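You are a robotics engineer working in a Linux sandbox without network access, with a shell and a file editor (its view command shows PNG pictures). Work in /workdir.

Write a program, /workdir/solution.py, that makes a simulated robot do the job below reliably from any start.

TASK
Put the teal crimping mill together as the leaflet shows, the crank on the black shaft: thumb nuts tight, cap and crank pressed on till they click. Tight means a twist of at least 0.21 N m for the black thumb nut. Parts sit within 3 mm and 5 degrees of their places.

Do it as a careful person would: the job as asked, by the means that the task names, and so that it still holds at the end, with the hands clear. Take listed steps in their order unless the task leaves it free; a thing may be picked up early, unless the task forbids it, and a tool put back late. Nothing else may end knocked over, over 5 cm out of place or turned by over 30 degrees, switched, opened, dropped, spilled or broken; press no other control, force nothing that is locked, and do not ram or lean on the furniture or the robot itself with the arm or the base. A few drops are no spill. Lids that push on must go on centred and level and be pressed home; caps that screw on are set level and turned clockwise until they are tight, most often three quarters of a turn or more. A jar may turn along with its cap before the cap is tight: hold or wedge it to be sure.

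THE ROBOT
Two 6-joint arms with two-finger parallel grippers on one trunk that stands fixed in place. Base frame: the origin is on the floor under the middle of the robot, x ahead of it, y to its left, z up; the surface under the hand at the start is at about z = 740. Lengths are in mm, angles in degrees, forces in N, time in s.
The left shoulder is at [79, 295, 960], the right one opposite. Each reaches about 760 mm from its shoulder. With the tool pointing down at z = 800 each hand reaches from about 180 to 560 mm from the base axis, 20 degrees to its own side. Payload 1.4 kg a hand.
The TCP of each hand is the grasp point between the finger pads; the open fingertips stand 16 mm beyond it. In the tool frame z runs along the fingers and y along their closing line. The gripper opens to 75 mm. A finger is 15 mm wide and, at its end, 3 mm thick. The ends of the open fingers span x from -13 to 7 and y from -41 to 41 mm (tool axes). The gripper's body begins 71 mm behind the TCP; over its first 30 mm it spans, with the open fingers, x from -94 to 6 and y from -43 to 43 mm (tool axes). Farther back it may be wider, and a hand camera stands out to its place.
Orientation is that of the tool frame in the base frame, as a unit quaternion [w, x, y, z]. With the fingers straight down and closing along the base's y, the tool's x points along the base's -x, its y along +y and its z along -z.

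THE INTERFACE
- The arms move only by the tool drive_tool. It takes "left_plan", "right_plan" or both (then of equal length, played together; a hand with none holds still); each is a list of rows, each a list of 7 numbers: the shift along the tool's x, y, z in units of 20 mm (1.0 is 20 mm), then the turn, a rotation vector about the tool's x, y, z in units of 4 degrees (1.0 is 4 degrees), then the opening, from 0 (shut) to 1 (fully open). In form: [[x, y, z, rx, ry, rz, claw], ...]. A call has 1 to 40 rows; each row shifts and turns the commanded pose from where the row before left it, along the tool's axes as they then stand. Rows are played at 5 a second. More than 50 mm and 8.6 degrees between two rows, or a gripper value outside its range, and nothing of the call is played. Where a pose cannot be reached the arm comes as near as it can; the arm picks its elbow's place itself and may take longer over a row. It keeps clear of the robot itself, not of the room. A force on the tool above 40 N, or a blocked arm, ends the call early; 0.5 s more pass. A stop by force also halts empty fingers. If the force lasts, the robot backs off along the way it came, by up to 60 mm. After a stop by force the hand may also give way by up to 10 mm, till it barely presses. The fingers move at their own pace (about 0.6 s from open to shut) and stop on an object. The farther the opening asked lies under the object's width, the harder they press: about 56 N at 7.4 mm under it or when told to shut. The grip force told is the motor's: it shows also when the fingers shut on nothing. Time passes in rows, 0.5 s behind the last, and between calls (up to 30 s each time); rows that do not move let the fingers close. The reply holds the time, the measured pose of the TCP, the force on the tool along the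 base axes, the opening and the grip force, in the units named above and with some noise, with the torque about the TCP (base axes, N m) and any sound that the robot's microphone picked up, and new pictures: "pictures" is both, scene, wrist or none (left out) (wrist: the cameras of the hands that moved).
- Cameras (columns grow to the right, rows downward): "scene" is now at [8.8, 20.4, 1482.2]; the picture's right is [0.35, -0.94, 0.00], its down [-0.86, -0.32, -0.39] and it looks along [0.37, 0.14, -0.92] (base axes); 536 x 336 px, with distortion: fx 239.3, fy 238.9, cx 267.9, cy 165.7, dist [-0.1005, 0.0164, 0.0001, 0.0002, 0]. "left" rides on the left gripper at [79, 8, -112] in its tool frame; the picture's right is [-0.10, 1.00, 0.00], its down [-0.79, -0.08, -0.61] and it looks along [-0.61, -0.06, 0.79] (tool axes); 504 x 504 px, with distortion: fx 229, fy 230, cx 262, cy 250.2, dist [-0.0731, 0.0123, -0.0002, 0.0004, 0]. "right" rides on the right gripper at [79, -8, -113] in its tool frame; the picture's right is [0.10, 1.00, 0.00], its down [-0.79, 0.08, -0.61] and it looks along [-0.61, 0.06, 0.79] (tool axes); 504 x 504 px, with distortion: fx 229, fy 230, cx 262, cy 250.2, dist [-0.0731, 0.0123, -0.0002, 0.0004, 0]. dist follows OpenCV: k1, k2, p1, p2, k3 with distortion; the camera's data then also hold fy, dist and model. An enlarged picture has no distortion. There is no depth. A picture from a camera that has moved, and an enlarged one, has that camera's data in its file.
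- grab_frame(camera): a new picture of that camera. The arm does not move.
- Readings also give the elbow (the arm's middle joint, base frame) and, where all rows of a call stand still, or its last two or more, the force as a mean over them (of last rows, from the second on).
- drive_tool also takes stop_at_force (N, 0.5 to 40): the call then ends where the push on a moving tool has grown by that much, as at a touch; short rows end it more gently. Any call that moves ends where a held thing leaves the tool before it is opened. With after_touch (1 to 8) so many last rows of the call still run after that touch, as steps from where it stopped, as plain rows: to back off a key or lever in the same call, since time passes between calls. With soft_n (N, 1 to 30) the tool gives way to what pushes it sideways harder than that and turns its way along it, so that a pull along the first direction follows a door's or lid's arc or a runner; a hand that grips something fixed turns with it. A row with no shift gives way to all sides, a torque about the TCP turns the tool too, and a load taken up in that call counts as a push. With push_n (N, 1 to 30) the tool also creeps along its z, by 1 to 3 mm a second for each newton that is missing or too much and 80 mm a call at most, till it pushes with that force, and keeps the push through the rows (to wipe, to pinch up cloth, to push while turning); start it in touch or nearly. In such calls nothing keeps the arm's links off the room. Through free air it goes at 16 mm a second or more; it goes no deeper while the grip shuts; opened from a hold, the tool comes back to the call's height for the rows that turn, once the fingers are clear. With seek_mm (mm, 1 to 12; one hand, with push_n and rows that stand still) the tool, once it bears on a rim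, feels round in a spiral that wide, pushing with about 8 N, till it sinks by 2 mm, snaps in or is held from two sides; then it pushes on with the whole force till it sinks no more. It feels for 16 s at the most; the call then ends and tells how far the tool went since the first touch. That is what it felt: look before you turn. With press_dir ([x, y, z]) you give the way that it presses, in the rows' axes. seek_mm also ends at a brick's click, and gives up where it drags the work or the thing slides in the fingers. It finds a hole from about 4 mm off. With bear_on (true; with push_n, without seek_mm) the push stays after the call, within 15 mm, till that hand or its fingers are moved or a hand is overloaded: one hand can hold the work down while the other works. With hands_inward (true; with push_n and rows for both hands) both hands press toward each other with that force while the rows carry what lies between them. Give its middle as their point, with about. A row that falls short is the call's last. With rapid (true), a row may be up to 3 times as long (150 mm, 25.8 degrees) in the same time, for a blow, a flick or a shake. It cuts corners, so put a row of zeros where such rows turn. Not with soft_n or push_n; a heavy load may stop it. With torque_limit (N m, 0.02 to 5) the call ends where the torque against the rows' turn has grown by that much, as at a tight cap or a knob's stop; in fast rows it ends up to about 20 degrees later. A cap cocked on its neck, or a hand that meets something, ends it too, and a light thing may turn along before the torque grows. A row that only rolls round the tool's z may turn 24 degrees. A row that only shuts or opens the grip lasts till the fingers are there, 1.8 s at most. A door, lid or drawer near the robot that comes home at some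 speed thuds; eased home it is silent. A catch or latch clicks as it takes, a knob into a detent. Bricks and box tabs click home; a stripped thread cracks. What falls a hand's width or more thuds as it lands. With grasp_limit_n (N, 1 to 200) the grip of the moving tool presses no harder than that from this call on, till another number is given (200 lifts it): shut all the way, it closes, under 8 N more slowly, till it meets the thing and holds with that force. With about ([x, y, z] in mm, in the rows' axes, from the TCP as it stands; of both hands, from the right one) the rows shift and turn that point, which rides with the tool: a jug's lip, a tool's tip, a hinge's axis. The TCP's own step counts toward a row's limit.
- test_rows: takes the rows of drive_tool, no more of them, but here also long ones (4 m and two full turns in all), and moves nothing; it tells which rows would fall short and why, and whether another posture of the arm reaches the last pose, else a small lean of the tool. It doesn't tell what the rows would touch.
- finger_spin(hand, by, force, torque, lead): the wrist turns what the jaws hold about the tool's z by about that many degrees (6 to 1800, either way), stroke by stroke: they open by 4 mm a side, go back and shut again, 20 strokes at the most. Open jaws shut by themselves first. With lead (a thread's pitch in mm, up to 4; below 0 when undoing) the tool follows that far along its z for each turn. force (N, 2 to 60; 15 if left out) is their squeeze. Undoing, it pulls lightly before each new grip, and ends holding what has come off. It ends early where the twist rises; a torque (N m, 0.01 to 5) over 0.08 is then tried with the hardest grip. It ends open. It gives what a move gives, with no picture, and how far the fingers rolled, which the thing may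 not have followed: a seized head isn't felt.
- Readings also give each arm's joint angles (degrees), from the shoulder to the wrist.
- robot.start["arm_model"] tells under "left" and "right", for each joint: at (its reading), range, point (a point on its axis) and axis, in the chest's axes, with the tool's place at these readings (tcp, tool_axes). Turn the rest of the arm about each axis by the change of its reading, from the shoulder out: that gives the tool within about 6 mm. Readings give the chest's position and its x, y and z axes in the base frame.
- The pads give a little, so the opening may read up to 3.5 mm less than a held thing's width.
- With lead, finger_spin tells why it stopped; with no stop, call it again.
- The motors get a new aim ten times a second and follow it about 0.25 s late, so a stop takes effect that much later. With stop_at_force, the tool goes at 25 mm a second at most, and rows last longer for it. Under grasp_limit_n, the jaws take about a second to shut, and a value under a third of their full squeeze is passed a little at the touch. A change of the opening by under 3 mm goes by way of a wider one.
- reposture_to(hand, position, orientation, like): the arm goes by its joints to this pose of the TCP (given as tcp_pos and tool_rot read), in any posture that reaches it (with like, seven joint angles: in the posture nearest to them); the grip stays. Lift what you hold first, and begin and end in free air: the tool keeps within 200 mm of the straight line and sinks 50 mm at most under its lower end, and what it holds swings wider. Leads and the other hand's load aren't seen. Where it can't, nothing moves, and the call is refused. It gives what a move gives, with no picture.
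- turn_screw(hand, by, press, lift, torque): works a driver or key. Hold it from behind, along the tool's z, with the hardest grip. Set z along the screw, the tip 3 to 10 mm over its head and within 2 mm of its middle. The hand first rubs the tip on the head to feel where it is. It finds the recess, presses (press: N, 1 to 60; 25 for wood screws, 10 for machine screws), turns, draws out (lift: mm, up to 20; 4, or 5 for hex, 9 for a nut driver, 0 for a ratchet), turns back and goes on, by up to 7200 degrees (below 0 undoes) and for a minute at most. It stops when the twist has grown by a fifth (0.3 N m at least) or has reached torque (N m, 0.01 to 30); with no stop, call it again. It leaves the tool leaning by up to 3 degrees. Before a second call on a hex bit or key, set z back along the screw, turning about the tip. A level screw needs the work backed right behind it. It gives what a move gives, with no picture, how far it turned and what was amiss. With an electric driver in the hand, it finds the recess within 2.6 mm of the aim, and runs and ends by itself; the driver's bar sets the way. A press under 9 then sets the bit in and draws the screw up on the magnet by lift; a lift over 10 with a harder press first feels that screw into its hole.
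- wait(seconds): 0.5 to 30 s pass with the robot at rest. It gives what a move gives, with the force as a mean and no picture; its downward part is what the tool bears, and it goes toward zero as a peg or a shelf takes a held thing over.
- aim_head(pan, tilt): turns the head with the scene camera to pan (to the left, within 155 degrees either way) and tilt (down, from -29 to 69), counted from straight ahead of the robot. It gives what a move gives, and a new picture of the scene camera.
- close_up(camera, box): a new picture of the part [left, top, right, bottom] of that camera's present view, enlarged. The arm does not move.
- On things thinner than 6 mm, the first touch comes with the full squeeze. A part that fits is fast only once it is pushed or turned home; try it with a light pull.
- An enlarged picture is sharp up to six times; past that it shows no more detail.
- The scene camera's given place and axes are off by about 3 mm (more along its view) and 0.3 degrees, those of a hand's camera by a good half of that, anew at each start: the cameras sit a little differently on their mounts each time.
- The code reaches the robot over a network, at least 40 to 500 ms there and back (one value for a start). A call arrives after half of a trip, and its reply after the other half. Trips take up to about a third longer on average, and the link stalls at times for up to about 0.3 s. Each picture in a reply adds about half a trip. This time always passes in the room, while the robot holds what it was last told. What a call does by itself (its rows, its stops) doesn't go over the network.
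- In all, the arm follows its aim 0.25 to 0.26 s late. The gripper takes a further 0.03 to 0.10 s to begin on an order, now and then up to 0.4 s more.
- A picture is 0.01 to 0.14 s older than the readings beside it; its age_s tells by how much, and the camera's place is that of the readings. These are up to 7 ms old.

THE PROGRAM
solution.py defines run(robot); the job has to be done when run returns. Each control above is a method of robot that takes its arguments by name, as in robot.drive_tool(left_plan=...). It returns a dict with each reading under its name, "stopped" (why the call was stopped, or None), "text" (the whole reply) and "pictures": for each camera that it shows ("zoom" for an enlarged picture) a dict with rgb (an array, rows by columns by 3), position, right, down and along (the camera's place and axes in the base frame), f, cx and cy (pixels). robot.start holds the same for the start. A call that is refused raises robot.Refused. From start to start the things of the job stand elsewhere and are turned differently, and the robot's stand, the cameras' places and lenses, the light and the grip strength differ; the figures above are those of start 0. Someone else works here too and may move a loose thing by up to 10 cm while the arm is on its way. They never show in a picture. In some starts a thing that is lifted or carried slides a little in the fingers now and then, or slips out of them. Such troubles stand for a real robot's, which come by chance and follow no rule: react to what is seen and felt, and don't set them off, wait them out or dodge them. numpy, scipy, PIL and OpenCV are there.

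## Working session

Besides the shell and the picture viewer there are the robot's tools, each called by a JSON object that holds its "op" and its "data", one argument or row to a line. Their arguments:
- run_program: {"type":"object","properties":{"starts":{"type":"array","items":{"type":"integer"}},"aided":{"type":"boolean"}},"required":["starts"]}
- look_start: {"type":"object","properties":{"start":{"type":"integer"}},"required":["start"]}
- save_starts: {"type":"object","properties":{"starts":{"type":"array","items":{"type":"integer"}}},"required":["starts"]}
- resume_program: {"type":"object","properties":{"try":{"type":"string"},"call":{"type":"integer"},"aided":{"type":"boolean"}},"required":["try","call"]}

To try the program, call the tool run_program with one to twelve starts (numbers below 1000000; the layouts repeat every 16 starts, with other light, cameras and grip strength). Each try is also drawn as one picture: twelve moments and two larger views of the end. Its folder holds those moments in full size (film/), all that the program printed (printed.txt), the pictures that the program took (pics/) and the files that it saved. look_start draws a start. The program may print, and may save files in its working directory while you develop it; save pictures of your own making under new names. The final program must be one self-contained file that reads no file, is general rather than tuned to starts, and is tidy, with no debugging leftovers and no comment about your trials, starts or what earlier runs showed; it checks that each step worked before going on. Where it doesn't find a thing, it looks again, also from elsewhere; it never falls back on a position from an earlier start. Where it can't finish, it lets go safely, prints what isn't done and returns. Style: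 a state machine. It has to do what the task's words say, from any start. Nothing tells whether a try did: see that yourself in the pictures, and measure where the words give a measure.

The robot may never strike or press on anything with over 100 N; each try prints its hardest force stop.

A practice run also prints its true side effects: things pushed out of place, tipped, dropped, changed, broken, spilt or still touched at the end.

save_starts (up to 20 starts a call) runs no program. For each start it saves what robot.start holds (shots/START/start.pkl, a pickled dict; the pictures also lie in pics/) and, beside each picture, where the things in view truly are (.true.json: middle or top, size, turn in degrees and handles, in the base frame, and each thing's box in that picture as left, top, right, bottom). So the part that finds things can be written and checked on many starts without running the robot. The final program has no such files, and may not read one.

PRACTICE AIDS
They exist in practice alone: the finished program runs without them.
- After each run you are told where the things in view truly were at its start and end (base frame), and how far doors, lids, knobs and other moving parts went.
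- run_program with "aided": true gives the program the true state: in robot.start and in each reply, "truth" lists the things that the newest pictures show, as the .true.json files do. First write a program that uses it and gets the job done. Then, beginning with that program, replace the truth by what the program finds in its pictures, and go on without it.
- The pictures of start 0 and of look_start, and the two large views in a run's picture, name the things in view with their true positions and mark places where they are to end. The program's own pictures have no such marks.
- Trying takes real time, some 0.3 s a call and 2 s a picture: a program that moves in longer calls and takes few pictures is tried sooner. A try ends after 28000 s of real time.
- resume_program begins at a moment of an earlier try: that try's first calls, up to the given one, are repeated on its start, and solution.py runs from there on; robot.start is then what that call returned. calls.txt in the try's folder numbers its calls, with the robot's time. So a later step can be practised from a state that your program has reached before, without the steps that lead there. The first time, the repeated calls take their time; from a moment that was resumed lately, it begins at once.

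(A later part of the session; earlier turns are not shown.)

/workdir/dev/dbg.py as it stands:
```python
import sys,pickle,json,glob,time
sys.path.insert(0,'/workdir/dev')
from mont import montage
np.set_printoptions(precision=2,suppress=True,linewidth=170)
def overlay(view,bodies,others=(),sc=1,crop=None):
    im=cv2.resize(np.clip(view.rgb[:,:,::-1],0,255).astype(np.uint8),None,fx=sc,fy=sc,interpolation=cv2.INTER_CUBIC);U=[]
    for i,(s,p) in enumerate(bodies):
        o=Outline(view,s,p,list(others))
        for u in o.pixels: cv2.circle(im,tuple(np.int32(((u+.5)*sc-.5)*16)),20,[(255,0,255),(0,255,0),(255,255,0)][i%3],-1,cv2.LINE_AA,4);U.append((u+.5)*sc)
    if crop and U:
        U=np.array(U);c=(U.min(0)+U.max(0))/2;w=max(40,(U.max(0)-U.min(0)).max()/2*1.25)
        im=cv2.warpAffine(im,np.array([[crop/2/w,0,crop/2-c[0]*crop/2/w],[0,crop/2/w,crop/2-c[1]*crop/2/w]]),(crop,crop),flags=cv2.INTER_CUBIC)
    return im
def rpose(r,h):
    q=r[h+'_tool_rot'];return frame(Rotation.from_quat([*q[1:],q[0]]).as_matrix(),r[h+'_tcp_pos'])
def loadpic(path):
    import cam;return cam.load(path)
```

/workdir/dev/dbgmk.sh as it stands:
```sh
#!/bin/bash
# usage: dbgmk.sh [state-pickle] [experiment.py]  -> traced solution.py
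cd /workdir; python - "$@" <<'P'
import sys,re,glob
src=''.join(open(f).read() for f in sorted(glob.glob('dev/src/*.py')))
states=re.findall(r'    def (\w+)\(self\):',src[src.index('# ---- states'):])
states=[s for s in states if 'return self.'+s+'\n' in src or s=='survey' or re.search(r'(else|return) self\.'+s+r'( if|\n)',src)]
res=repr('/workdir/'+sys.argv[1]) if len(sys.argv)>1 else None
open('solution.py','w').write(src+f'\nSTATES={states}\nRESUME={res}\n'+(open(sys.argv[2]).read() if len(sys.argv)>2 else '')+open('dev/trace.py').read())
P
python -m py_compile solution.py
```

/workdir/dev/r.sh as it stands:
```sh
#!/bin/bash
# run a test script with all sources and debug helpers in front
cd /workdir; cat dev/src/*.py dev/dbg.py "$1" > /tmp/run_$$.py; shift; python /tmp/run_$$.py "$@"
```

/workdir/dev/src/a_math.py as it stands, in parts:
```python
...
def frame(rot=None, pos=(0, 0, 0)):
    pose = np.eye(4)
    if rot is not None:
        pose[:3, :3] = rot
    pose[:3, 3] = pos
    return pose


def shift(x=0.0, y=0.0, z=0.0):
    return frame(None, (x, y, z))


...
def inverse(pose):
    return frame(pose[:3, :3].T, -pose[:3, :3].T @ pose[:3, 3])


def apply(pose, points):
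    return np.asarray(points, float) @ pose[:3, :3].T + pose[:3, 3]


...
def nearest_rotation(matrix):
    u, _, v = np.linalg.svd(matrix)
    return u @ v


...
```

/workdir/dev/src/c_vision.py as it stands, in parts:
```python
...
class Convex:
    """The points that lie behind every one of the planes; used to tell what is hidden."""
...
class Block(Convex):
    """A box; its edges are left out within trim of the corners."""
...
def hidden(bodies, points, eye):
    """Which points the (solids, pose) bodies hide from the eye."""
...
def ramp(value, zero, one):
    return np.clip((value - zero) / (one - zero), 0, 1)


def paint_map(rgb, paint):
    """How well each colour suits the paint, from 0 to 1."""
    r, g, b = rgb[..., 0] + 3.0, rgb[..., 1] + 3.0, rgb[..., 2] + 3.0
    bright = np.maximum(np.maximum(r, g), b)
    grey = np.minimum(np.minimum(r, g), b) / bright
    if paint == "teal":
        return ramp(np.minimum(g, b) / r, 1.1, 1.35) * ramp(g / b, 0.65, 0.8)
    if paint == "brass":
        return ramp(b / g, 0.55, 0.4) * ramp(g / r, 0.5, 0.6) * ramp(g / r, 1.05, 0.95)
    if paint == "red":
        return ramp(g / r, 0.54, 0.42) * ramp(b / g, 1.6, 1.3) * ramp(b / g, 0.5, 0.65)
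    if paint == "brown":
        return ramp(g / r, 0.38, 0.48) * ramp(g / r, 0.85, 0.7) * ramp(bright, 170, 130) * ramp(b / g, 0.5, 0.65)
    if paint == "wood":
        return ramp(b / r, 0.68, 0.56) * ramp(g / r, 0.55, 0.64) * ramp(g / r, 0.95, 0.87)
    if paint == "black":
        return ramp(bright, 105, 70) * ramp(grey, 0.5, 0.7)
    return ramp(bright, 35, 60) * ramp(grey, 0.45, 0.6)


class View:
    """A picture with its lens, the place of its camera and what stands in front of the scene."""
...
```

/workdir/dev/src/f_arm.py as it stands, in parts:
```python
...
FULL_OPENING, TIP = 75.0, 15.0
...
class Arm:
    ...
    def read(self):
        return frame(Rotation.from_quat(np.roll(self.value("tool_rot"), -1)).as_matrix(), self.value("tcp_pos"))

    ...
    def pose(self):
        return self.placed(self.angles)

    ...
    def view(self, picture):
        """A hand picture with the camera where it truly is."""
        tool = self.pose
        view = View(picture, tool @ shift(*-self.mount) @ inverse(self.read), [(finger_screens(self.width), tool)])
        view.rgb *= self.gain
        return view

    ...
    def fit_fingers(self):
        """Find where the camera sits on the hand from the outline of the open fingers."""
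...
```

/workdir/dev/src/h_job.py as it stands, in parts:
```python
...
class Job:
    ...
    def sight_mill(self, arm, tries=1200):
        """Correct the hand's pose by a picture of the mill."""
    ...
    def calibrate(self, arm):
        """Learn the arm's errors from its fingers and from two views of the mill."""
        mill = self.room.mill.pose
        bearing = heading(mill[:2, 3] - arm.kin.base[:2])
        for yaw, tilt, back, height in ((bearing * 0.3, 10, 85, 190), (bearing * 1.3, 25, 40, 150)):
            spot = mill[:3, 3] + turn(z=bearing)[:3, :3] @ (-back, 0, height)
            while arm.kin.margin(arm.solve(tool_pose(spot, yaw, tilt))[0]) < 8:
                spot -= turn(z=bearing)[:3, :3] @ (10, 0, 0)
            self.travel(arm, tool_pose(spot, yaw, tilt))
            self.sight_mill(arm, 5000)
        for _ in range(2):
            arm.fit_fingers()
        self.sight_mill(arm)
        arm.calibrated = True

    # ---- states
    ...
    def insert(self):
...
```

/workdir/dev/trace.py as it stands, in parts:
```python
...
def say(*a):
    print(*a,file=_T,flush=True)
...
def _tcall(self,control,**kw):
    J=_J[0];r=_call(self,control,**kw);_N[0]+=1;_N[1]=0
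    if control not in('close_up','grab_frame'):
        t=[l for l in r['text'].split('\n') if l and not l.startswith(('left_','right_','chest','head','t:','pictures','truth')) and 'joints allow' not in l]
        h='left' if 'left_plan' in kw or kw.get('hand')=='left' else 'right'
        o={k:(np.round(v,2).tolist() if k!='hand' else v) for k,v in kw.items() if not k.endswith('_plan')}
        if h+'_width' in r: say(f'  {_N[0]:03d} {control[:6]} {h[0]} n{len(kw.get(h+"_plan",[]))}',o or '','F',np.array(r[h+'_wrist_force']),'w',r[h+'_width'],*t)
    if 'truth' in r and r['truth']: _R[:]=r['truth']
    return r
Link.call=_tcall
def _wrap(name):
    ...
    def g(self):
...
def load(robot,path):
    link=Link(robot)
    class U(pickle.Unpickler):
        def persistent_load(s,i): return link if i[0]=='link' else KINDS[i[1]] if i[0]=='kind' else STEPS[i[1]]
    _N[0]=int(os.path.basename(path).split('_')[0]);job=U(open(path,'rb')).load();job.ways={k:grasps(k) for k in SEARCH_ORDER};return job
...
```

View /tmp/m.png

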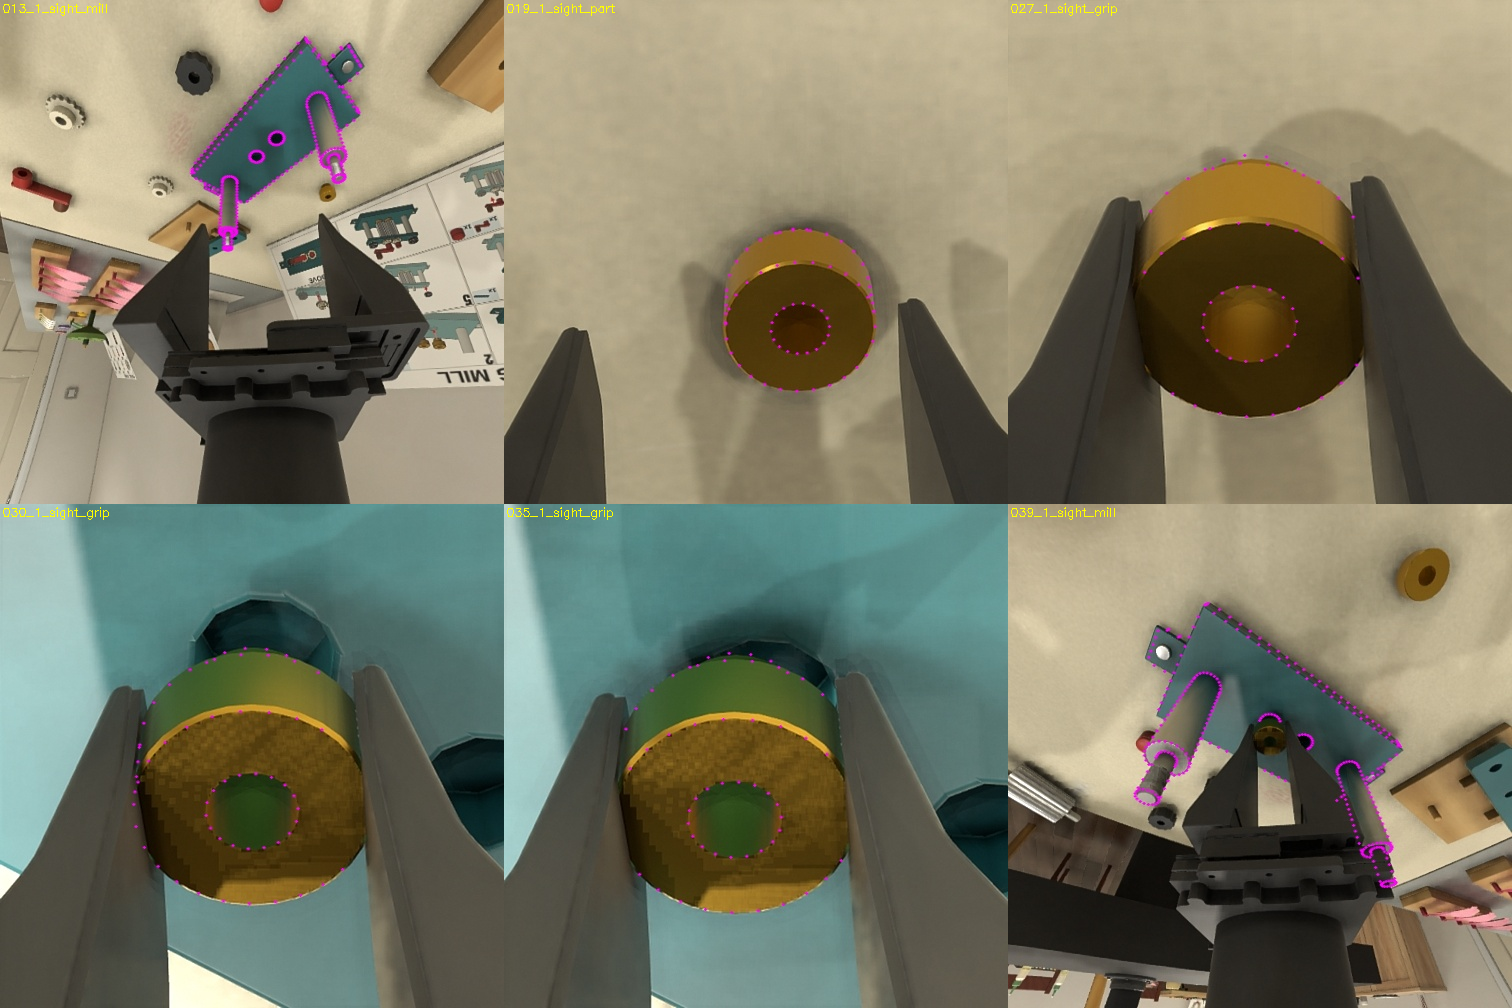

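```bash
cd /workdir; cat dev/cam.py | head -30; ls runs/012_start1/pics | tail -8; cat > /tmp/t.py <<'E'
def finger_screens(opening):
    fingers = [Convex([(1, 0, 0), (0, 0, 1), (0, 0, -1), (0, -side, 0), (0, side, 0.2), (-0.71, 0, 0.71)],
                      [7.5, TIP + 1, 60, 0.3 - opening / 2, opening / 2 + 7, 16]) for side in (-1, 1)]
    fingers += [Convex([(1, 0, 0), (0, 0, 1), (0, 0, -1), (0, -side, 0), (0, side, 0.55), (-0.71, 0, 0.71)],
                      [7.5, 0, 62, 0.3 - opening / 2, opening / 2 + 0, 16]) for side in (-1, 1)]
    return fingers+[Block("black",(-94,-50,-130),(8,50,-56))]
ims=[]
for f,w in (('runs/012_start1/pics/013_left',74.9),('runs/012_start1/pics/039_left',19.9)):
    p=loadpic(f+'.png');v=View(p)
    tool=v.pose@inverse(frame(nearest_rotation(np.array([[-.1,1,0],[-.79,-.08,-.61],[-.61,-.06,.79]]).T),(79,8,-112)))@shift(-2.4,0,2.2)
    u=np.stack(np.meshgrid(np.arange(504),np.arange(504)),-1).reshape(-1,1,2).astype(np.float32)
    K=np.array([[v.focal[0],0,v.centre[0]],[0,v.focal[1],v.centre[1]],[0,0,1]])
    r=cv2.undistortPoints(u,K,v.dist).reshape(-1,2)
    P=apply(v.pose,np.c_[r,np.ones(len(r))]*400)
    h=hidden([(finger_screens(w),tool)],P,v.eye).reshape(504,504)
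    im=p['rgb'][:,:,::-1].copy();im[h,2]=np.minimum(im[h,2].astype(int)+70,255);ims.append(im)
cv2.imwrite('/tmp/m.png',np.hstack(ims))
E
dev/r.sh /tmp/t.py
```

```text
import json,cv2,numpy as np
def load(path):
    path=path.rsplit('.',1)[0] if path.endswith(('.png','.json')) else path
    d=json.load(open(path+'.json'))
    for k in ('position','right','down','along','dist'):
        if k in d: d[k]=np.array(d[k],float)
    d['rgb']=cv2.imread(path+'.png')[:,:,::-1].copy()
    return d
def ray(pic,u,v):
    x=(u-pic['cx'])/pic['f'];y=(v-pic['cy'])/pic.get('fy',pic['f'])
    if 'dist' in pic:
        k=pic['dist'];x0,y0=x,y
        for i in range(20):
            r=x*x+y*y;s=1+k[0]*r+k[1]*r*r;x=x0/s;y=y0/s
    return x*pic['right']+y*pic['down']+pic['along']
def on_z(pic,u,v,z):
    d=ray(pic,u,v);return pic['position']+d*(z-pic['position'][2])/d[2]
035_zoom.json
035_zoom.png
039_left.json
039_left.png
040_zoom.json
040_zoom.png
045_left.json
045_left.pngTraceback (most recent call last):
  File "/tmp/run_3100.py", line 1486, in <module>
    p=loadpic(f+'.png');v=View(p)
  File "/tmp/run_3100.py", line 1477, in loadpic
    import cam;return cam.load(path)
                      ~~~~~~~~^^^^^^
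  File "/workdir/dev/cam.py", line 4, in load
    d=json.load(open(path+'.json'))
                ~~~~^^^^^^^^^^^^^^
FileNotFoundError: [Errno 2] No such file or directory: 'runs/012_start1/pics/013_left.json'
```

View /tmp/m.png

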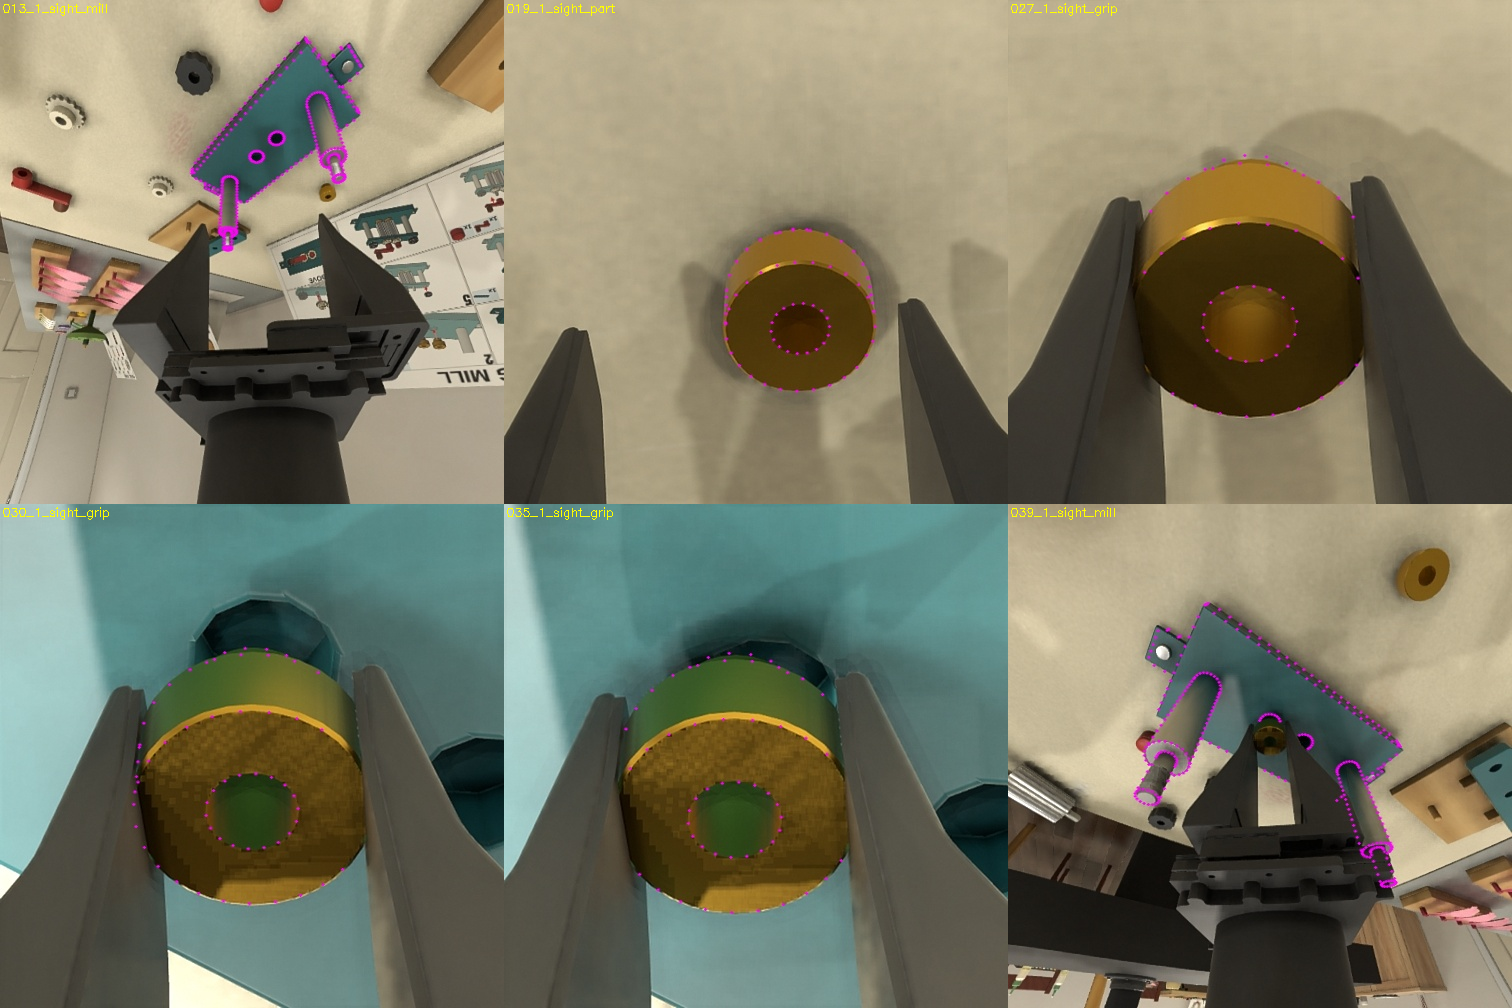

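```bash
cd /workdir; ls runs/012_start1/pics | grep left.png; sed -i 's/013_left/019_left/; s/039_left/045_left/' /tmp/t.py; dev/r.sh /tmp/t.py && echo ok
```

```text
000_left.png
011_left.png
014_left.png
018_left.png
034_left.png
039_left.png
045_left.pngTraceback (most recent call last):
  File "/tmp/run_3127.py", line 1486, in <module>
    p=loadpic(f+'.png');v=View(p)
  File "/tmp/run_3127.py", line 1477, in loadpic
    import cam;return cam.load(path)
                      ~~~~~~~~^^^^^^
  File "/workdir/dev/cam.py", line 4, in load
    d=json.load(open(path+'.json'))
                ~~~~^^^^^^^^^^^^^^
FileNotFoundError: [Errno 2] No such file or directory: 'runs/012_start1/pics/019_left.json'
```

```bash
cd /workdir; sed -i 's/019_left/014_left/' /tmp/t.py; dev/r.sh /tmp/t.py && echo ok
```

```text
ok
```

View /tmp/m.png

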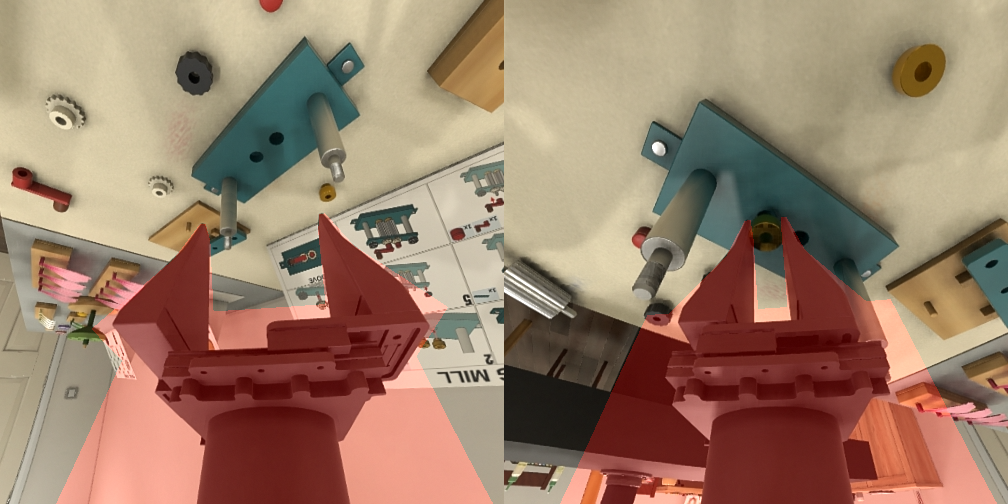

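```bash
cd /workdir; python - <<'E'
import re
def sub(f,a,b):
    s=open(f).read();assert s.count(a)==1,(f,a,s.count(a));open(f,'w').write(s.replace(a,b))
sub('dev/src/f_arm.py','''def finger_screens(opening):
    """The fingers as solids that hide things from the hand's camera."""
    return [Convex([(1, 0, 0), (0, 0, 1), (0, 0, -1), (0, -side, 0), (0, side, 0.2), (-0.71, 0, 0.71)],
                   [7.5, TIP + 1, 60, 0.3 - opening / 2, opening / 2 + 7, 16]) for side in (-1, 1)]
''','''def hand_screens(opening):
    """The fingers and the gripper's body as solids that hide things from the hand's camera."""
    fingers = [Convex([(1, 0, 0), (0, 0, 1), (0, 0, -1), (0, -side, 0), (0, side, flare), (-0.71, 0, 0.71)],
                      [7.5, end, 66, 0.3 - opening / 2, opening / 2 + thick, 16])
               for side in (-1, 1) for flare, end, thick in ((0.2, TIP + 1, 7), (0.5, 0, 1))]
    return fingers + [Block("black", (-94, -45, -130), (8, 45, -64))]
''')
sub('dev/src/f_arm.py','finger_screens(self.width)','hand_screens(self.width)')
sub('dev/src/h_job.py','''            self.sight_mill(arm, 5000)
        for _ in range(2):
            arm.fit_fingers()
        self.sight_mill(arm)
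        arm.calibrated = True
''','''            arm.calibrated = arm.calibrated or arm.fit_fingers()
            self.sight_mill(arm, 5000)
''')
sub('dev/src/c_vision.py','''ramp(g / r, 0.5, 0.6) * ramp(g / r, 1.05, 0.95)''','''ramp(g / r, 0.5, 0.6) * ramp(g / r, 2.2, 1.6)''')
sub('dev/src/c_vision.py','''ramp(b / g, 0.55, 0.4) *''','''ramp(b / g, 0.56, 0.42) *''')
E
cat > dev/sub.py <<'E'
def sub(f,a,b):
    f='/workdir/dev/src/'+f if '/' not in f else f
    s=open(f).read();assert s.count(a)==1,(f,a,s.count(a));open(f,'w').write(s.replace(a,b))
E
python - <<'E'
import json,pickle
d=json.load(open('/workdir/shots/1/pics/000_scene.true.json')) if False else None
import glob
f=glob.glob('/workdir/shots/1/**/*scene*.true.json',recursive=True)[0]
d=json.load(open(f));print(type(d));print(json.dumps(d)[:2500])
E
```

```text
<class 'dict'>
{"time_s": 0.0, "things": [{"name": "brass bush", "centre": [375.0, 348.0, 749.0], "size": [22.0, 21.0, 18.0], "yaw": 104.0, "tilt": 0, "foot_top_z": [740.0, 758.0], "box": [173, 165, 180, 172]}, {"name": "silver shafted roller", "centre": [279.0, 211.0, 754.0], "size": [29.0, 29.0, 112.0], "yaw": 151.0, "tilt": 90, "foot_top_z": [740.0, 769.0], "box": [197, 193, 227, 218]}, {"name": "nylon gear", "centre": [312.0, -57.0, 748.0], "size": [29.0, 28.0, 16.0], "yaw": 68.0, "tilt": 0, "foot_top_z": [740.0, 756.0], "box": [303, 205, 314, 216]}, {"name": "brass bush", "centre": [593.0, 41.0, 749.0], "size": [22.0, 21.0, 18.0], "yaw": 128.0, "tilt": 0, "foot_top_z": [740.0, 758.0], "box": [284, 121, 291, 129]}, {"name": "black shafted roller", "centre": [523.0, 290.0, 808.0], "size": [29.0, 29.0, 121.0], "yaw": -64.0, "tilt": 0, "foot_top_z": [748.0, 869.0]}, {"name": "nylon gear", "centre": [421.0, -97.0, 748.0], "size": [29.0, 28.0, 16.0], "yaw":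 -76.0, "tilt": 0, "foot_top_z": [740.0, 756.0], "box": [320, 173, 330, 184]}, {"name": "bridge bar", "centre": [546.0, -179.0, 762.0], "size": [158.0, 32.0, 8.0], "yaw": -97.0, "tilt": 0, "foot_top_z": [758.0, 766.0], "box": [371, 143, 381, 155]}, {"name": "black thumb nut", "centre": [309.0, 82.0, 748.0], "size": [28.0, 27.0, 16.0], "yaw": 67.0, "tilt": 0, "foot_top_z": [740.0, 756.0], "box": [254, 198, 264, 209]}, {"name": "black thumb nut", "centre": [388.0, 51.0, 748.0], "size": [28.0, 27.0, 16.0], "yaw": 175.0, "tilt": 0, "foot_top_z": [740.0, 756.0], "box": [270, 174, 279, 185]}, {"name": "red shaft cap", "centre": [401.0, 125.0, 746.0], "size": [16.0, 16.0, 13.0], "yaw": 85.0, "tilt": 0, "foot_top_z": [740.0, 753.0], "box": [248, 169, 254, 176]}, {"name": "red crank", "centre": [302.0, -197.0, 749.0], "size": [61.0, 18.0, 50.0], "yaw": -1.0, "tilt": 90, "foot_top_z": [739.0, 758.0], "box": [348, 209, 369, 232]}, {"name": "roller block", "centre": [538.0, 258.0, 753.0], "size": [130.0, 70.0, 26.0], "yaw": -64.0, "tilt": 0, "foot_top_z": [740.0, 766.0], "box": [210, 135, 234, 142]}, {"name": "parts board", "centre": [520.0, -175.0, 752.0], "size": [150.0, 110.0, 24.0], "yaw": -97.0, "tilt": 0, "foot_top_z": [740.0, 764.0], "box": [333, 149, 376, 175]}, {"name": "pink crepe daisy", "centre": [463.0, 460.0, 781.0], "size": [43.0, 41.0, 71.0], "yaw": -90.0, "tilt": 0, "foot_top_z": [746.0, 817.0], "box": [139, 124, 153, 137]}, {"name": "large petal", "centre": [354.0, -410.0, 767.0], "size": [91.0, 64.0, 47.0], "yaw"
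```

```bash
cd /workdir; python - <<'E'
import sys;sys.path.insert(0,'dev')
from sub import sub
sub('/workdir/dev/trace.py','''        return r
    g.__name__''','''            near=[t for t in _R if m.part.kind.name in t['name']]
            if near and name!='carry':
                t=min(near,key=lambda t:np.linalg.norm(t['centre']-apply(p,m.part.kind.middle)));say('    truth',t['centre'],'tilt',t['tilt'],'yaw',t['yaw'],'z',t['foot_top_z'],'believed',apply(p,m.part.kind.middle))
        return r
    g.__name__''')
sub('/workdir/dev/trace.py',"_R[:]=r['truth']","_R[:]=r['truth']['things'] if isinstance(r['truth'],dict) else r['truth']")
E
dev/dbgmk.sh
```

```text
(no output)
```

{"op": "run_program", "data": {
  "starts": [1],
  "aided": true
}}

```text
start 1: the program ran to its end; ended at 115 s after 54 calls; force stops 0; side effects: rib bush1 is still touched; picture: runs/013_start1/film.png
truly, at the start (base frame, mm): brass bush middle [375.0, 348.0, 749.0], turned 104.0 degrees; silver shafted roller middle [279.0, 211.0, 754.0], turned 151.0 degrees; nylon gear middle [312.0, -57.0, 748.0], turned 68.0 degrees; brass bush middle [593.0, 41.0, 749.0], turned 128.0 degrees; black shafted roller middle [523.0, 290.0, 808.0], turned -64.0 degrees; nylon gear middle [421.0, -97.0, 748.0], turned -76.0 degrees; bridge bar middle [546.0, -179.0, 762.0], turned -97.0 degrees; black thumb nut middle [309.0, 82.0, 748.0], turned 67.0 degrees; black thumb nut middle [388.0, 51.0, 748.0], turned 175.0 degrees; red shaft cap middle [401.0, 125.0, 746.0], turned 85.0 degrees; red crank middle [302.0, -197.0, 749.0], turned -1.0 degrees; roller block middle [538.0, 258.0, 753.0], turned -64.0 degrees; parts board middle [520.0, -175.0, 752.0], turned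 -97.0 degrees; pink crepe daisy middle [463.0, 460.0, 781.0], turned -90.0 degrees; large petal middle [354.0, -410.0, 767.0], turned 0.0 degrees; name plate middle [348.0, 515.0, 769.0], turned -90.0 degrees
truly, at the end (base frame, mm): brass bush middle [475.0, 56.0, 762.0], turned -48.0 degrees; silver shafted roller middle [279.0, 211.0, 754.0], turned 151.0 degrees; nylon gear middle [312.0, -57.0, 748.0], turned 68.0 degrees; brass bush middle [478.0, 29.0, 780.0], turned 38.0 degrees; black shafted roller middle [523.0, 290.0, 808.0], turned -64.0 degrees; nylon gear middle [421.0, -97.0, 748.0], turned -76.0 degrees; bridge bar middle [546.0, -179.0, 762.0], turned -97.0 degrees; black thumb nut middle [309.0, 82.0, 748.0], turned 67.0 degrees; black thumb nut middle [388.0, 51.0, 748.0], turned 175.0 degrees; red shaft cap middle [401.0, 125.0, 746.0], turned 85.0 degrees; red crank middle [302.0, -197.0, 749.0], turned -1.0 degrees; parts board middle [520.0, -175.0, 752.0], turned -97.0 degrees; roller block middle [538.0, 258.0, 753.0], turned -64.0 degrees; leaflet middle [764.0, 65.0, 873.0], turned -97.0 degrees; large petal middle [354.0, -480.0, 767.0], turned 0.0 degrees; large petal middle [354.0, -550.0, 767.0], turned 0.0 degrees
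crashed
```

```bash
cd /workdir; cut -c1-330 runs/013_start1/trace.txt
```

```text
survey [0] t=0 brass bush (left)
  001 drive_ l n16  F [-0.9 -0.7 -2.5] w 74.9
  002 aim_he r n0 {'pan': 0, 'tilt': 60} F [-0.1  1.  -1. ] w 75.1
plan [8] t=6 brass bush (left)
  009 drive_ l n20  F [ 3.1 -1.2  0.2] w 74.9
    010_1 fit_fingers sup 0.89 n84 d [ 3.4 -0.5 -1.8 -0.1 -0.   0.1]
    011_1 sight_mill sup 0.77 n313 d [ -0.7 -12.7   0.5  -2.7   0.2   0.8]
  012 drive_ l n10  F [ 1.3 -0.8 -0.1] w 74.9
    013_1 sight_mill sup 0.75 n381 d [ 1.9  0.1 -0.2 -0.3 -0.   0.1]
    left final lean 0 w 22 from [373.  351.4 740. ] to [475.7  57.6 748.3] err [ 0.5  0.2  0.2  0.9  2.4 -0.8  2.  -1.2  3.7 -0.6 -0.4  0.3  0.2  0.  -0. ] mount [-3.   0.1  2.4]
approach [13] t=44 brass bush (left)
  014 drive_ l n16  F [ 0.  -0.6  0.1] w 38.2
  015 drive_ l n1  F [ 2.6  0.3 -0.5] w 38.2
    016_1 sight_part sup 0.73 n67 d [ 0.2 -1.  -4.2  0.2  0.3 -0. ]
  017 drive_ l n3  F [ 0.1 -1.  -0.3] w 38.2
  018 drive_ l n1  F [ 0.6 -0.1 -0.7] w 38.2
    = off target [-103.1  292.7   -8.5    0.1    0.1    0. ]
    truth [375.0, 348.0, 749.0] tilt 0 yaw 104.0 z [740.0, 758.0] believed [372.7 350.3 748.8]
grasp [18] t=53 brass bush (left)
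  019 drive_ l n1  F [-0.6  0.3  0.2] w 20.1
  020 drive_ l n6  F [ 0.2  0.2 -0.7] w 20.1
    021_1 sight_grip sup 0.77 n53 d [-1.2  0.3  2.6 -0.3  1.4  0.1]
    = off target [-107.9  291.1   18.5   -0.2    2.2    0. ] grip [-0.3 -0.8 -3.6  0.3  0.9 -0. ]
    truth [372.0, 347.0, 773.0] tilt 1 yaw 105.0 z [764.0, 783.0] believed [368.2 348.7 775.8]
carry [21] t=56 brass bush (left)
  022 drive_ l n27  F [-3.2  1.7  1.5] w 20.1
    = off target [ 1.2  1.  24.3  0.4 -0.1 -0. ] grip [-0.3 -0.8 -3.6  0.3  0.9 -0. ]
line_up [22] t=63 brass bush (left)
    023_1 sight_mill sup 0.65 n252 d [0.4 1.4 2.1 0.1 0.6 0.2]
    024_1 sight_grip sup 0.69 n52 d [ 1.3 -0.5  0.2  0.5 -0.1  0.1]
  025 drive_ l n1  F [-1.   0.2  0.7] w 20.1
  026 drive_ l n1  F [-2.1  1.  -0.1] w 20.1
  027 drive_ l n1  F [ 0.7 -1.2 -1.3] w 20.1
    028_1 sight_mill sup 0.60 n241 d [ 0.1  0.6  0.8  0.   0.1 -0.1]
    029_1 sight_grip sup 0.81 n52 d [ 0.9  1.2  0.4 -0.  -0.9 -0. ]
  030 drive_ l n1  F [-2.   0.9 -0.7] w 20.1
  031 drive_ l n1  F [-2.6  1.7 -0.5] w 20.1
  032 drive_ l n1  F [-2.5  3.  -0.6] w 20.1
    033_1 sight_mill sup 0.59 n248 d [-0.7  0.3 -0.8  0.1  0.1 -0.1]
    = off target [ 0.5 -0.8 13.1 -0.2 -0.1 -0. ] grip [ 1.9  0.1 -4.2  0.   2.  -0. ]
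    truth [479.0, 56.0, 771.0] tilt 2 yaw -32.0 z [762.0, 781.0] believed [476.2  56.8 770.4]
insert [33] t=69 brass bush (left)
  034 drive_ l n2  F [-3.2  1.4  0.4] w 20.1
  035 drive_ l n2 {'push_n': 8, 'seek_mm': 3, 'press_dir': [0.07, -0.02, 1.0]} F [-0.3 -0.3  8.8] w 20.1 the left tool went since the first touch: [0.2, -0.3, -0.3]
    036_1 sight_mill sup 0.59 n234 d [-0.6  0.  -0.8 -0.1  0.4  0.1]
    037_1 sight_grip sup 0.87 n46 d [-0.   0.1 -0.1  0.2 -0.1  0. ]
    = off target [ 2.4 -0.8  6.1 -0.2 -5.3  0. ] grip [ 1.9  0.  -4.1  0.1  2.2 -0. ]
    truth [481.0, 56.0, 765.0] tilt 4 yaw -32.0 z [755.0, 775.0] believed [477.3  56.9 763.3]
release [37] t=89 brass bush (left)
  038 drive_ l n1  F [-0.3 -0.1  8.3] w 30.0
  039 drive_ l n6  F [ 0.3 -0.2  0.6] w 29.8
    = off target [0. 0. 0. 0. 0. 0.]
    truth [475.0, 55.0, 762.0] tilt 31 yaw -49.0 z [747.0, 778.0] believed [475.7  57.6 757.3]
plan [39] t=92 brass bush (right)
    left final lean 30 w 22 from [591.8  43.4 740. ] to [475.8  27.6 748.3] err [ 0.6  0.5  0.3  0.2  2.4 -0.8  0.4 -0.8  6.8  0.3 -0.6  0.1 -0.  -0.4 -0. ] mount [-3.   0.1  2.4]
approach [39] t=92 brass bush (right)
  040 drive_ l n27  F [-3.2  1.9  0.8] w 37.9
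  041 drive_ l n2  F [ 1.2 -0.2 -0.3] w 37.9
  042 drive_ l n1  F [-3.9  2.9 -0.3] w 37.9
    043_1 sight_part sup 0.86 n80 d [ 3.2 -1.6  0.7 -0.   0.3 -0. ]
  044 drive_ l n2  F [-4.5  2.3  0.3] w 37.9
  045 drive_ l n2  F [-4.8  1.6  0.3] w 37.9
  046 drive_ l n1  F [-1.6  0.4  0.5] w 37.9
  047 drive_ l n1  F [ 5.7 -3.5 -0.4] w 37.9
    = off target [118.2  14.8  -8.3   0.    0.1   0. ]
    truth [593.0, 41.0, 749.0] tilt 0 yaw 128.0 z [740.0, 758.0] believed [594.   42.4 749. ]
grasp [47] t=105 brass bush (right)
  048 drive_ l n1  F [-0.3 -1.2  0.7] w 20.7
  049 drive_ l n6  F [-1.7  0.6  0.1] w 20.7
    050_1 sight_grip sup 0.97 n61 d [-0.3  0.7  0.7  0.1  0.1 -0. ]
    = off target [120.6  14.9  23.1   0.1   0.1   0. ] grip [-3.2 -0.2 -2.5 -0.1 -0.3  0.1]
    truth [595.0, 39.0, 780.0] tilt 0 yaw 128.0 z [771.0, 789.0] believed [596.4  42.5 780.4]
carry [50] t=108 brass bush (right)
  051 drive_ l n18  F [ 0.5 -1.1 -0.3] w 20.7
  052 drive_ l n2  F [ 1.6 -1.   0. ] w 20.7
    = off target [-1.9 -0.3 23.4 -0.2 -0.1  0. ] grip [-3.2 -0.2 -2.5 -0.1 -0.3  0.1]
line_up [52] t=114 brass bush (right)
    053_1 sight_mill sup 0.70 n209 d [-1.1 -1.1  1.1 -0.3  0.  -0.1]
    054_1 sight_grip sup 0.00 n0 d [0. 0. 0. 0. 0. 0.]
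    054_2 sight_grip sup 0.00 n0 d [0. 0. 0. 0. 0. 0.]
Traceback (most recent call last):
  File "solution.py", line 1534, in run
    else: Job(robot).run()
          ~~~~~~~~~~~~~~^^
  File "solution.py", line 1455, in run
    state = state()
  File "solution.py", line 1499, in g
    r=f(self);m=self.move
  File "solution.py", line 1425, in line_up
    self.sight_grip(arm)
    ~~~~~~~~~~~~~~~^^^^^
  File "solution.py", line 1306, in sight_grip
    raise Trouble(f"the {kind.name} is not seen in the fingers")
dbgmod.Trouble: the brass bush is not seen in the fingers
```

```bash
cd /workdir; cat dev/shapefit.py; python - <<'E'
import pickle
L=pickle.load(open('runs/008_start0/log.pkl','rb'))
print(type(L),len(L))
for i,e in enumerate(L):
    print(i,[ (k if not isinstance(e[k],(str,int)) else (k,e[k][:20] if isinstance(e[k],str) else e[k])) for k in e][:4] if isinstance(e,dict) else [x if isinstance(x,str) else type(x).__name__ for x in e])
E
```

```text
def shapefit(views_poses,make,g,free,rounds=4,pr=None):
    g={k:a+.013*(i+1) for i,(k,a) in enumerate(g.items())};poses=[p for v,p in views_poses]
    for it in range(rounds):
        A=[];b=[];nf=len(free)
        for i,(v,_) in enumerate(views_poses):
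            S=make(g);poses[i]=align([v],S,poses[i],spread(*([8,8,8,3,3,3] if it==0 else [1,1,1,1,1,1])) if pr is None or it else pr,tries=3000 if it==0 else 0).pose
            o=Outline(v,S,poses[i],[]);off,st=o.snap(v,np.median(o.scale)*(.7 if it<rounds-2 else .3))
            eye=apply(inverse(poses[i]),v.eye);J=np.zeros((o.count,nf+6*len(poses)));J[:,nf+6*i:nf+6*i+6]=o.slope
            base=np.vstack([s.edges(eye) for s in S])[:,:3];loc=apply(inverse(poses[i]),o.points)
            idx=np.argmin(((loc[:,None]-base[None])**2).sum(-1),1)
            for j,k in enumerate(free):
                g2=dict(g);g2[k]+=1e-5;b2=np.vstack([s.edges(eye) for s in make(g2)])[:,:3]
                if b2.shape!=base.shape: g2[k]-=2e-5;b2=2*base-np.vstack([s.edges(eye) for s in make(g2)])[:,:3]
                if b2.shape==base.shape: J[:,j]=((((b2-base)[idx]*1e5)@poses[i][:3,:3].T)*o.slope[:,:3]).sum(1)
            w=ramp(st,.08,.4)/np.hypot(.7,o.slack*.7);A.append(J*w[:,None]);b.append(off*w)
        A=np.vstack(A);b=np.concatenate(b);x=np.zeros(A.shape[1])
        for _ in range(8):
            w=1/(1+(b-A@x)**2/2);x=np.linalg.solve(A.T*w@A+np.eye(len(x))*.5,A.T@(w*b))
        for j,k in enumerate(free): g[k]+=x[j]
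        poses=[nudged(p,x[nf+6*i:nf+6*i+6]) for i,p in enumerate(poses)]
    print({k:round(float(a),2) for k,a in g.items()})
    return g,poses
<class 'list'> 25
0 ['stopped', ('text', 't: 0.0\nleft_tcp_pos:'), 't', 'left_tcp_pos']
1 ['stopped', ('text', 't: 10.5\nleft_tcp_pos'), 't', 'left_tcp_pos']
2 ['stopped', ('text', '5.82 times; it has a'), ('5.82 times; it has an f, cx and cy of its own', ''), 'pics']
3 ['stopped', ('text', 't: 15.0\nleft_tcp_pos'), 't', 'left_tcp_pos']
4 ['stopped', ('text', '5.81 times; it has a'), ('5.81 times; it has an f, cx and cy of its own', ''), 'pics']
5 ['stopped', ('text', 't: 19.5\nleft_tcp_pos'), 't', 'left_tcp_pos']
6 ['stopped', ('text', '5.84 times; it has a'), ('5.84 times; it has an f, cx and cy of its own', ''), 'pics']
7 ['stopped', ('text', 't: 25.1\nleft_tcp_pos'), 't', 'left_tcp_pos']
8 ['stopped', ('text', '2.35 times; it has a'), ('2.35 times; it has an f, cx and cy of its own', ''), 'pics']
9 ['stopped', ('text', 't: 30.5\nleft_tcp_pos'), 't', 'left_tcp_pos']
10 ['stopped', ('text', '2.96 times; it has a'), ('2.96 times; it has an f, cx and cy of its own', ''), 'pics']
11 ['stopped', ('text', 't: 40.9\nleft_tcp_pos'), 't', 'left_tcp_pos']
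12 ['stopped', ('text', '5.60 times; it has a'), ('5.60 times; it has an f, cx and cy of its own', ''), 'pics']
13 ['stopped', ('text', 't: 45.9\nleft_tcp_pos'), 't', 'left_tcp_pos']
14 ['stopped', ('text', '3.42 times; it has a'), ('3.42 times; it has an f, cx and cy of its own', ''), 'pics']
15 ['stopped', ('text', 't: 51.2\nleft_tcp_pos'), 't', 'left_tcp_pos']
16 ['stopped', ('text', '1.77 times; it has a'), ('1.77 times; it has an f, cx and cy of its own', ''), 'pics']
17 ['stopped', ('text', 't: 60.8\nleft_tcp_pos'), 't', 'left_tcp_pos']
18 ['stopped', ('text', '2.65 times; it has a'), ('2.65 times; it has an f, cx and cy of its own', ''), 'pics']
19 ['stopped', ('text', 't: 62.3\nleft_tcp_pos'), 't', 'left_tcp_pos']
20 ['stopped', ('text', '2.65 times; it has a'), ('2.65 times; it has an f, cx and cy of its own', ''), 'pics']
21 ['stopped', ('text', 't: 64.8\nleft_tcp_pos'), 't', 'left_tcp_pos']
22 ['stopped', ('text', '2.65 times; it has a'), ('2.65 times; it has an f, cx and cy of its own', ''), 'pics']
23 ['stopped', ('text', 't: 68.3\nleft_tcp_pos'), 't', 'left_tcp_pos']
24 ['stopped', ('text', '2.65 times; it has a'), ('2.65 times; it has an f, cx and cy of its own', ''), 'pics']
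```

```bash
cd /workdir; python - <<'E'
import pickle,cv2,numpy as np
L=pickle.load(open('runs/008_start0/log.pkl','rb'))
ims=[]
for i in (2,4,6,12,8,10,14,16):
    p=L[i]['pics']['zoom'];im=p.get('rgb')
    if im is None or np.ndim(im)!=3: print(p.keys());break
    ims.append(im[:,:,::-1])
if len(ims)==8: cv2.imwrite('/tmp/m.png',np.vstack([np.hstack(ims[:4]),np.hstack(ims[4:])]))
E
cat dev/pk.py
```

```text
import pickle
```

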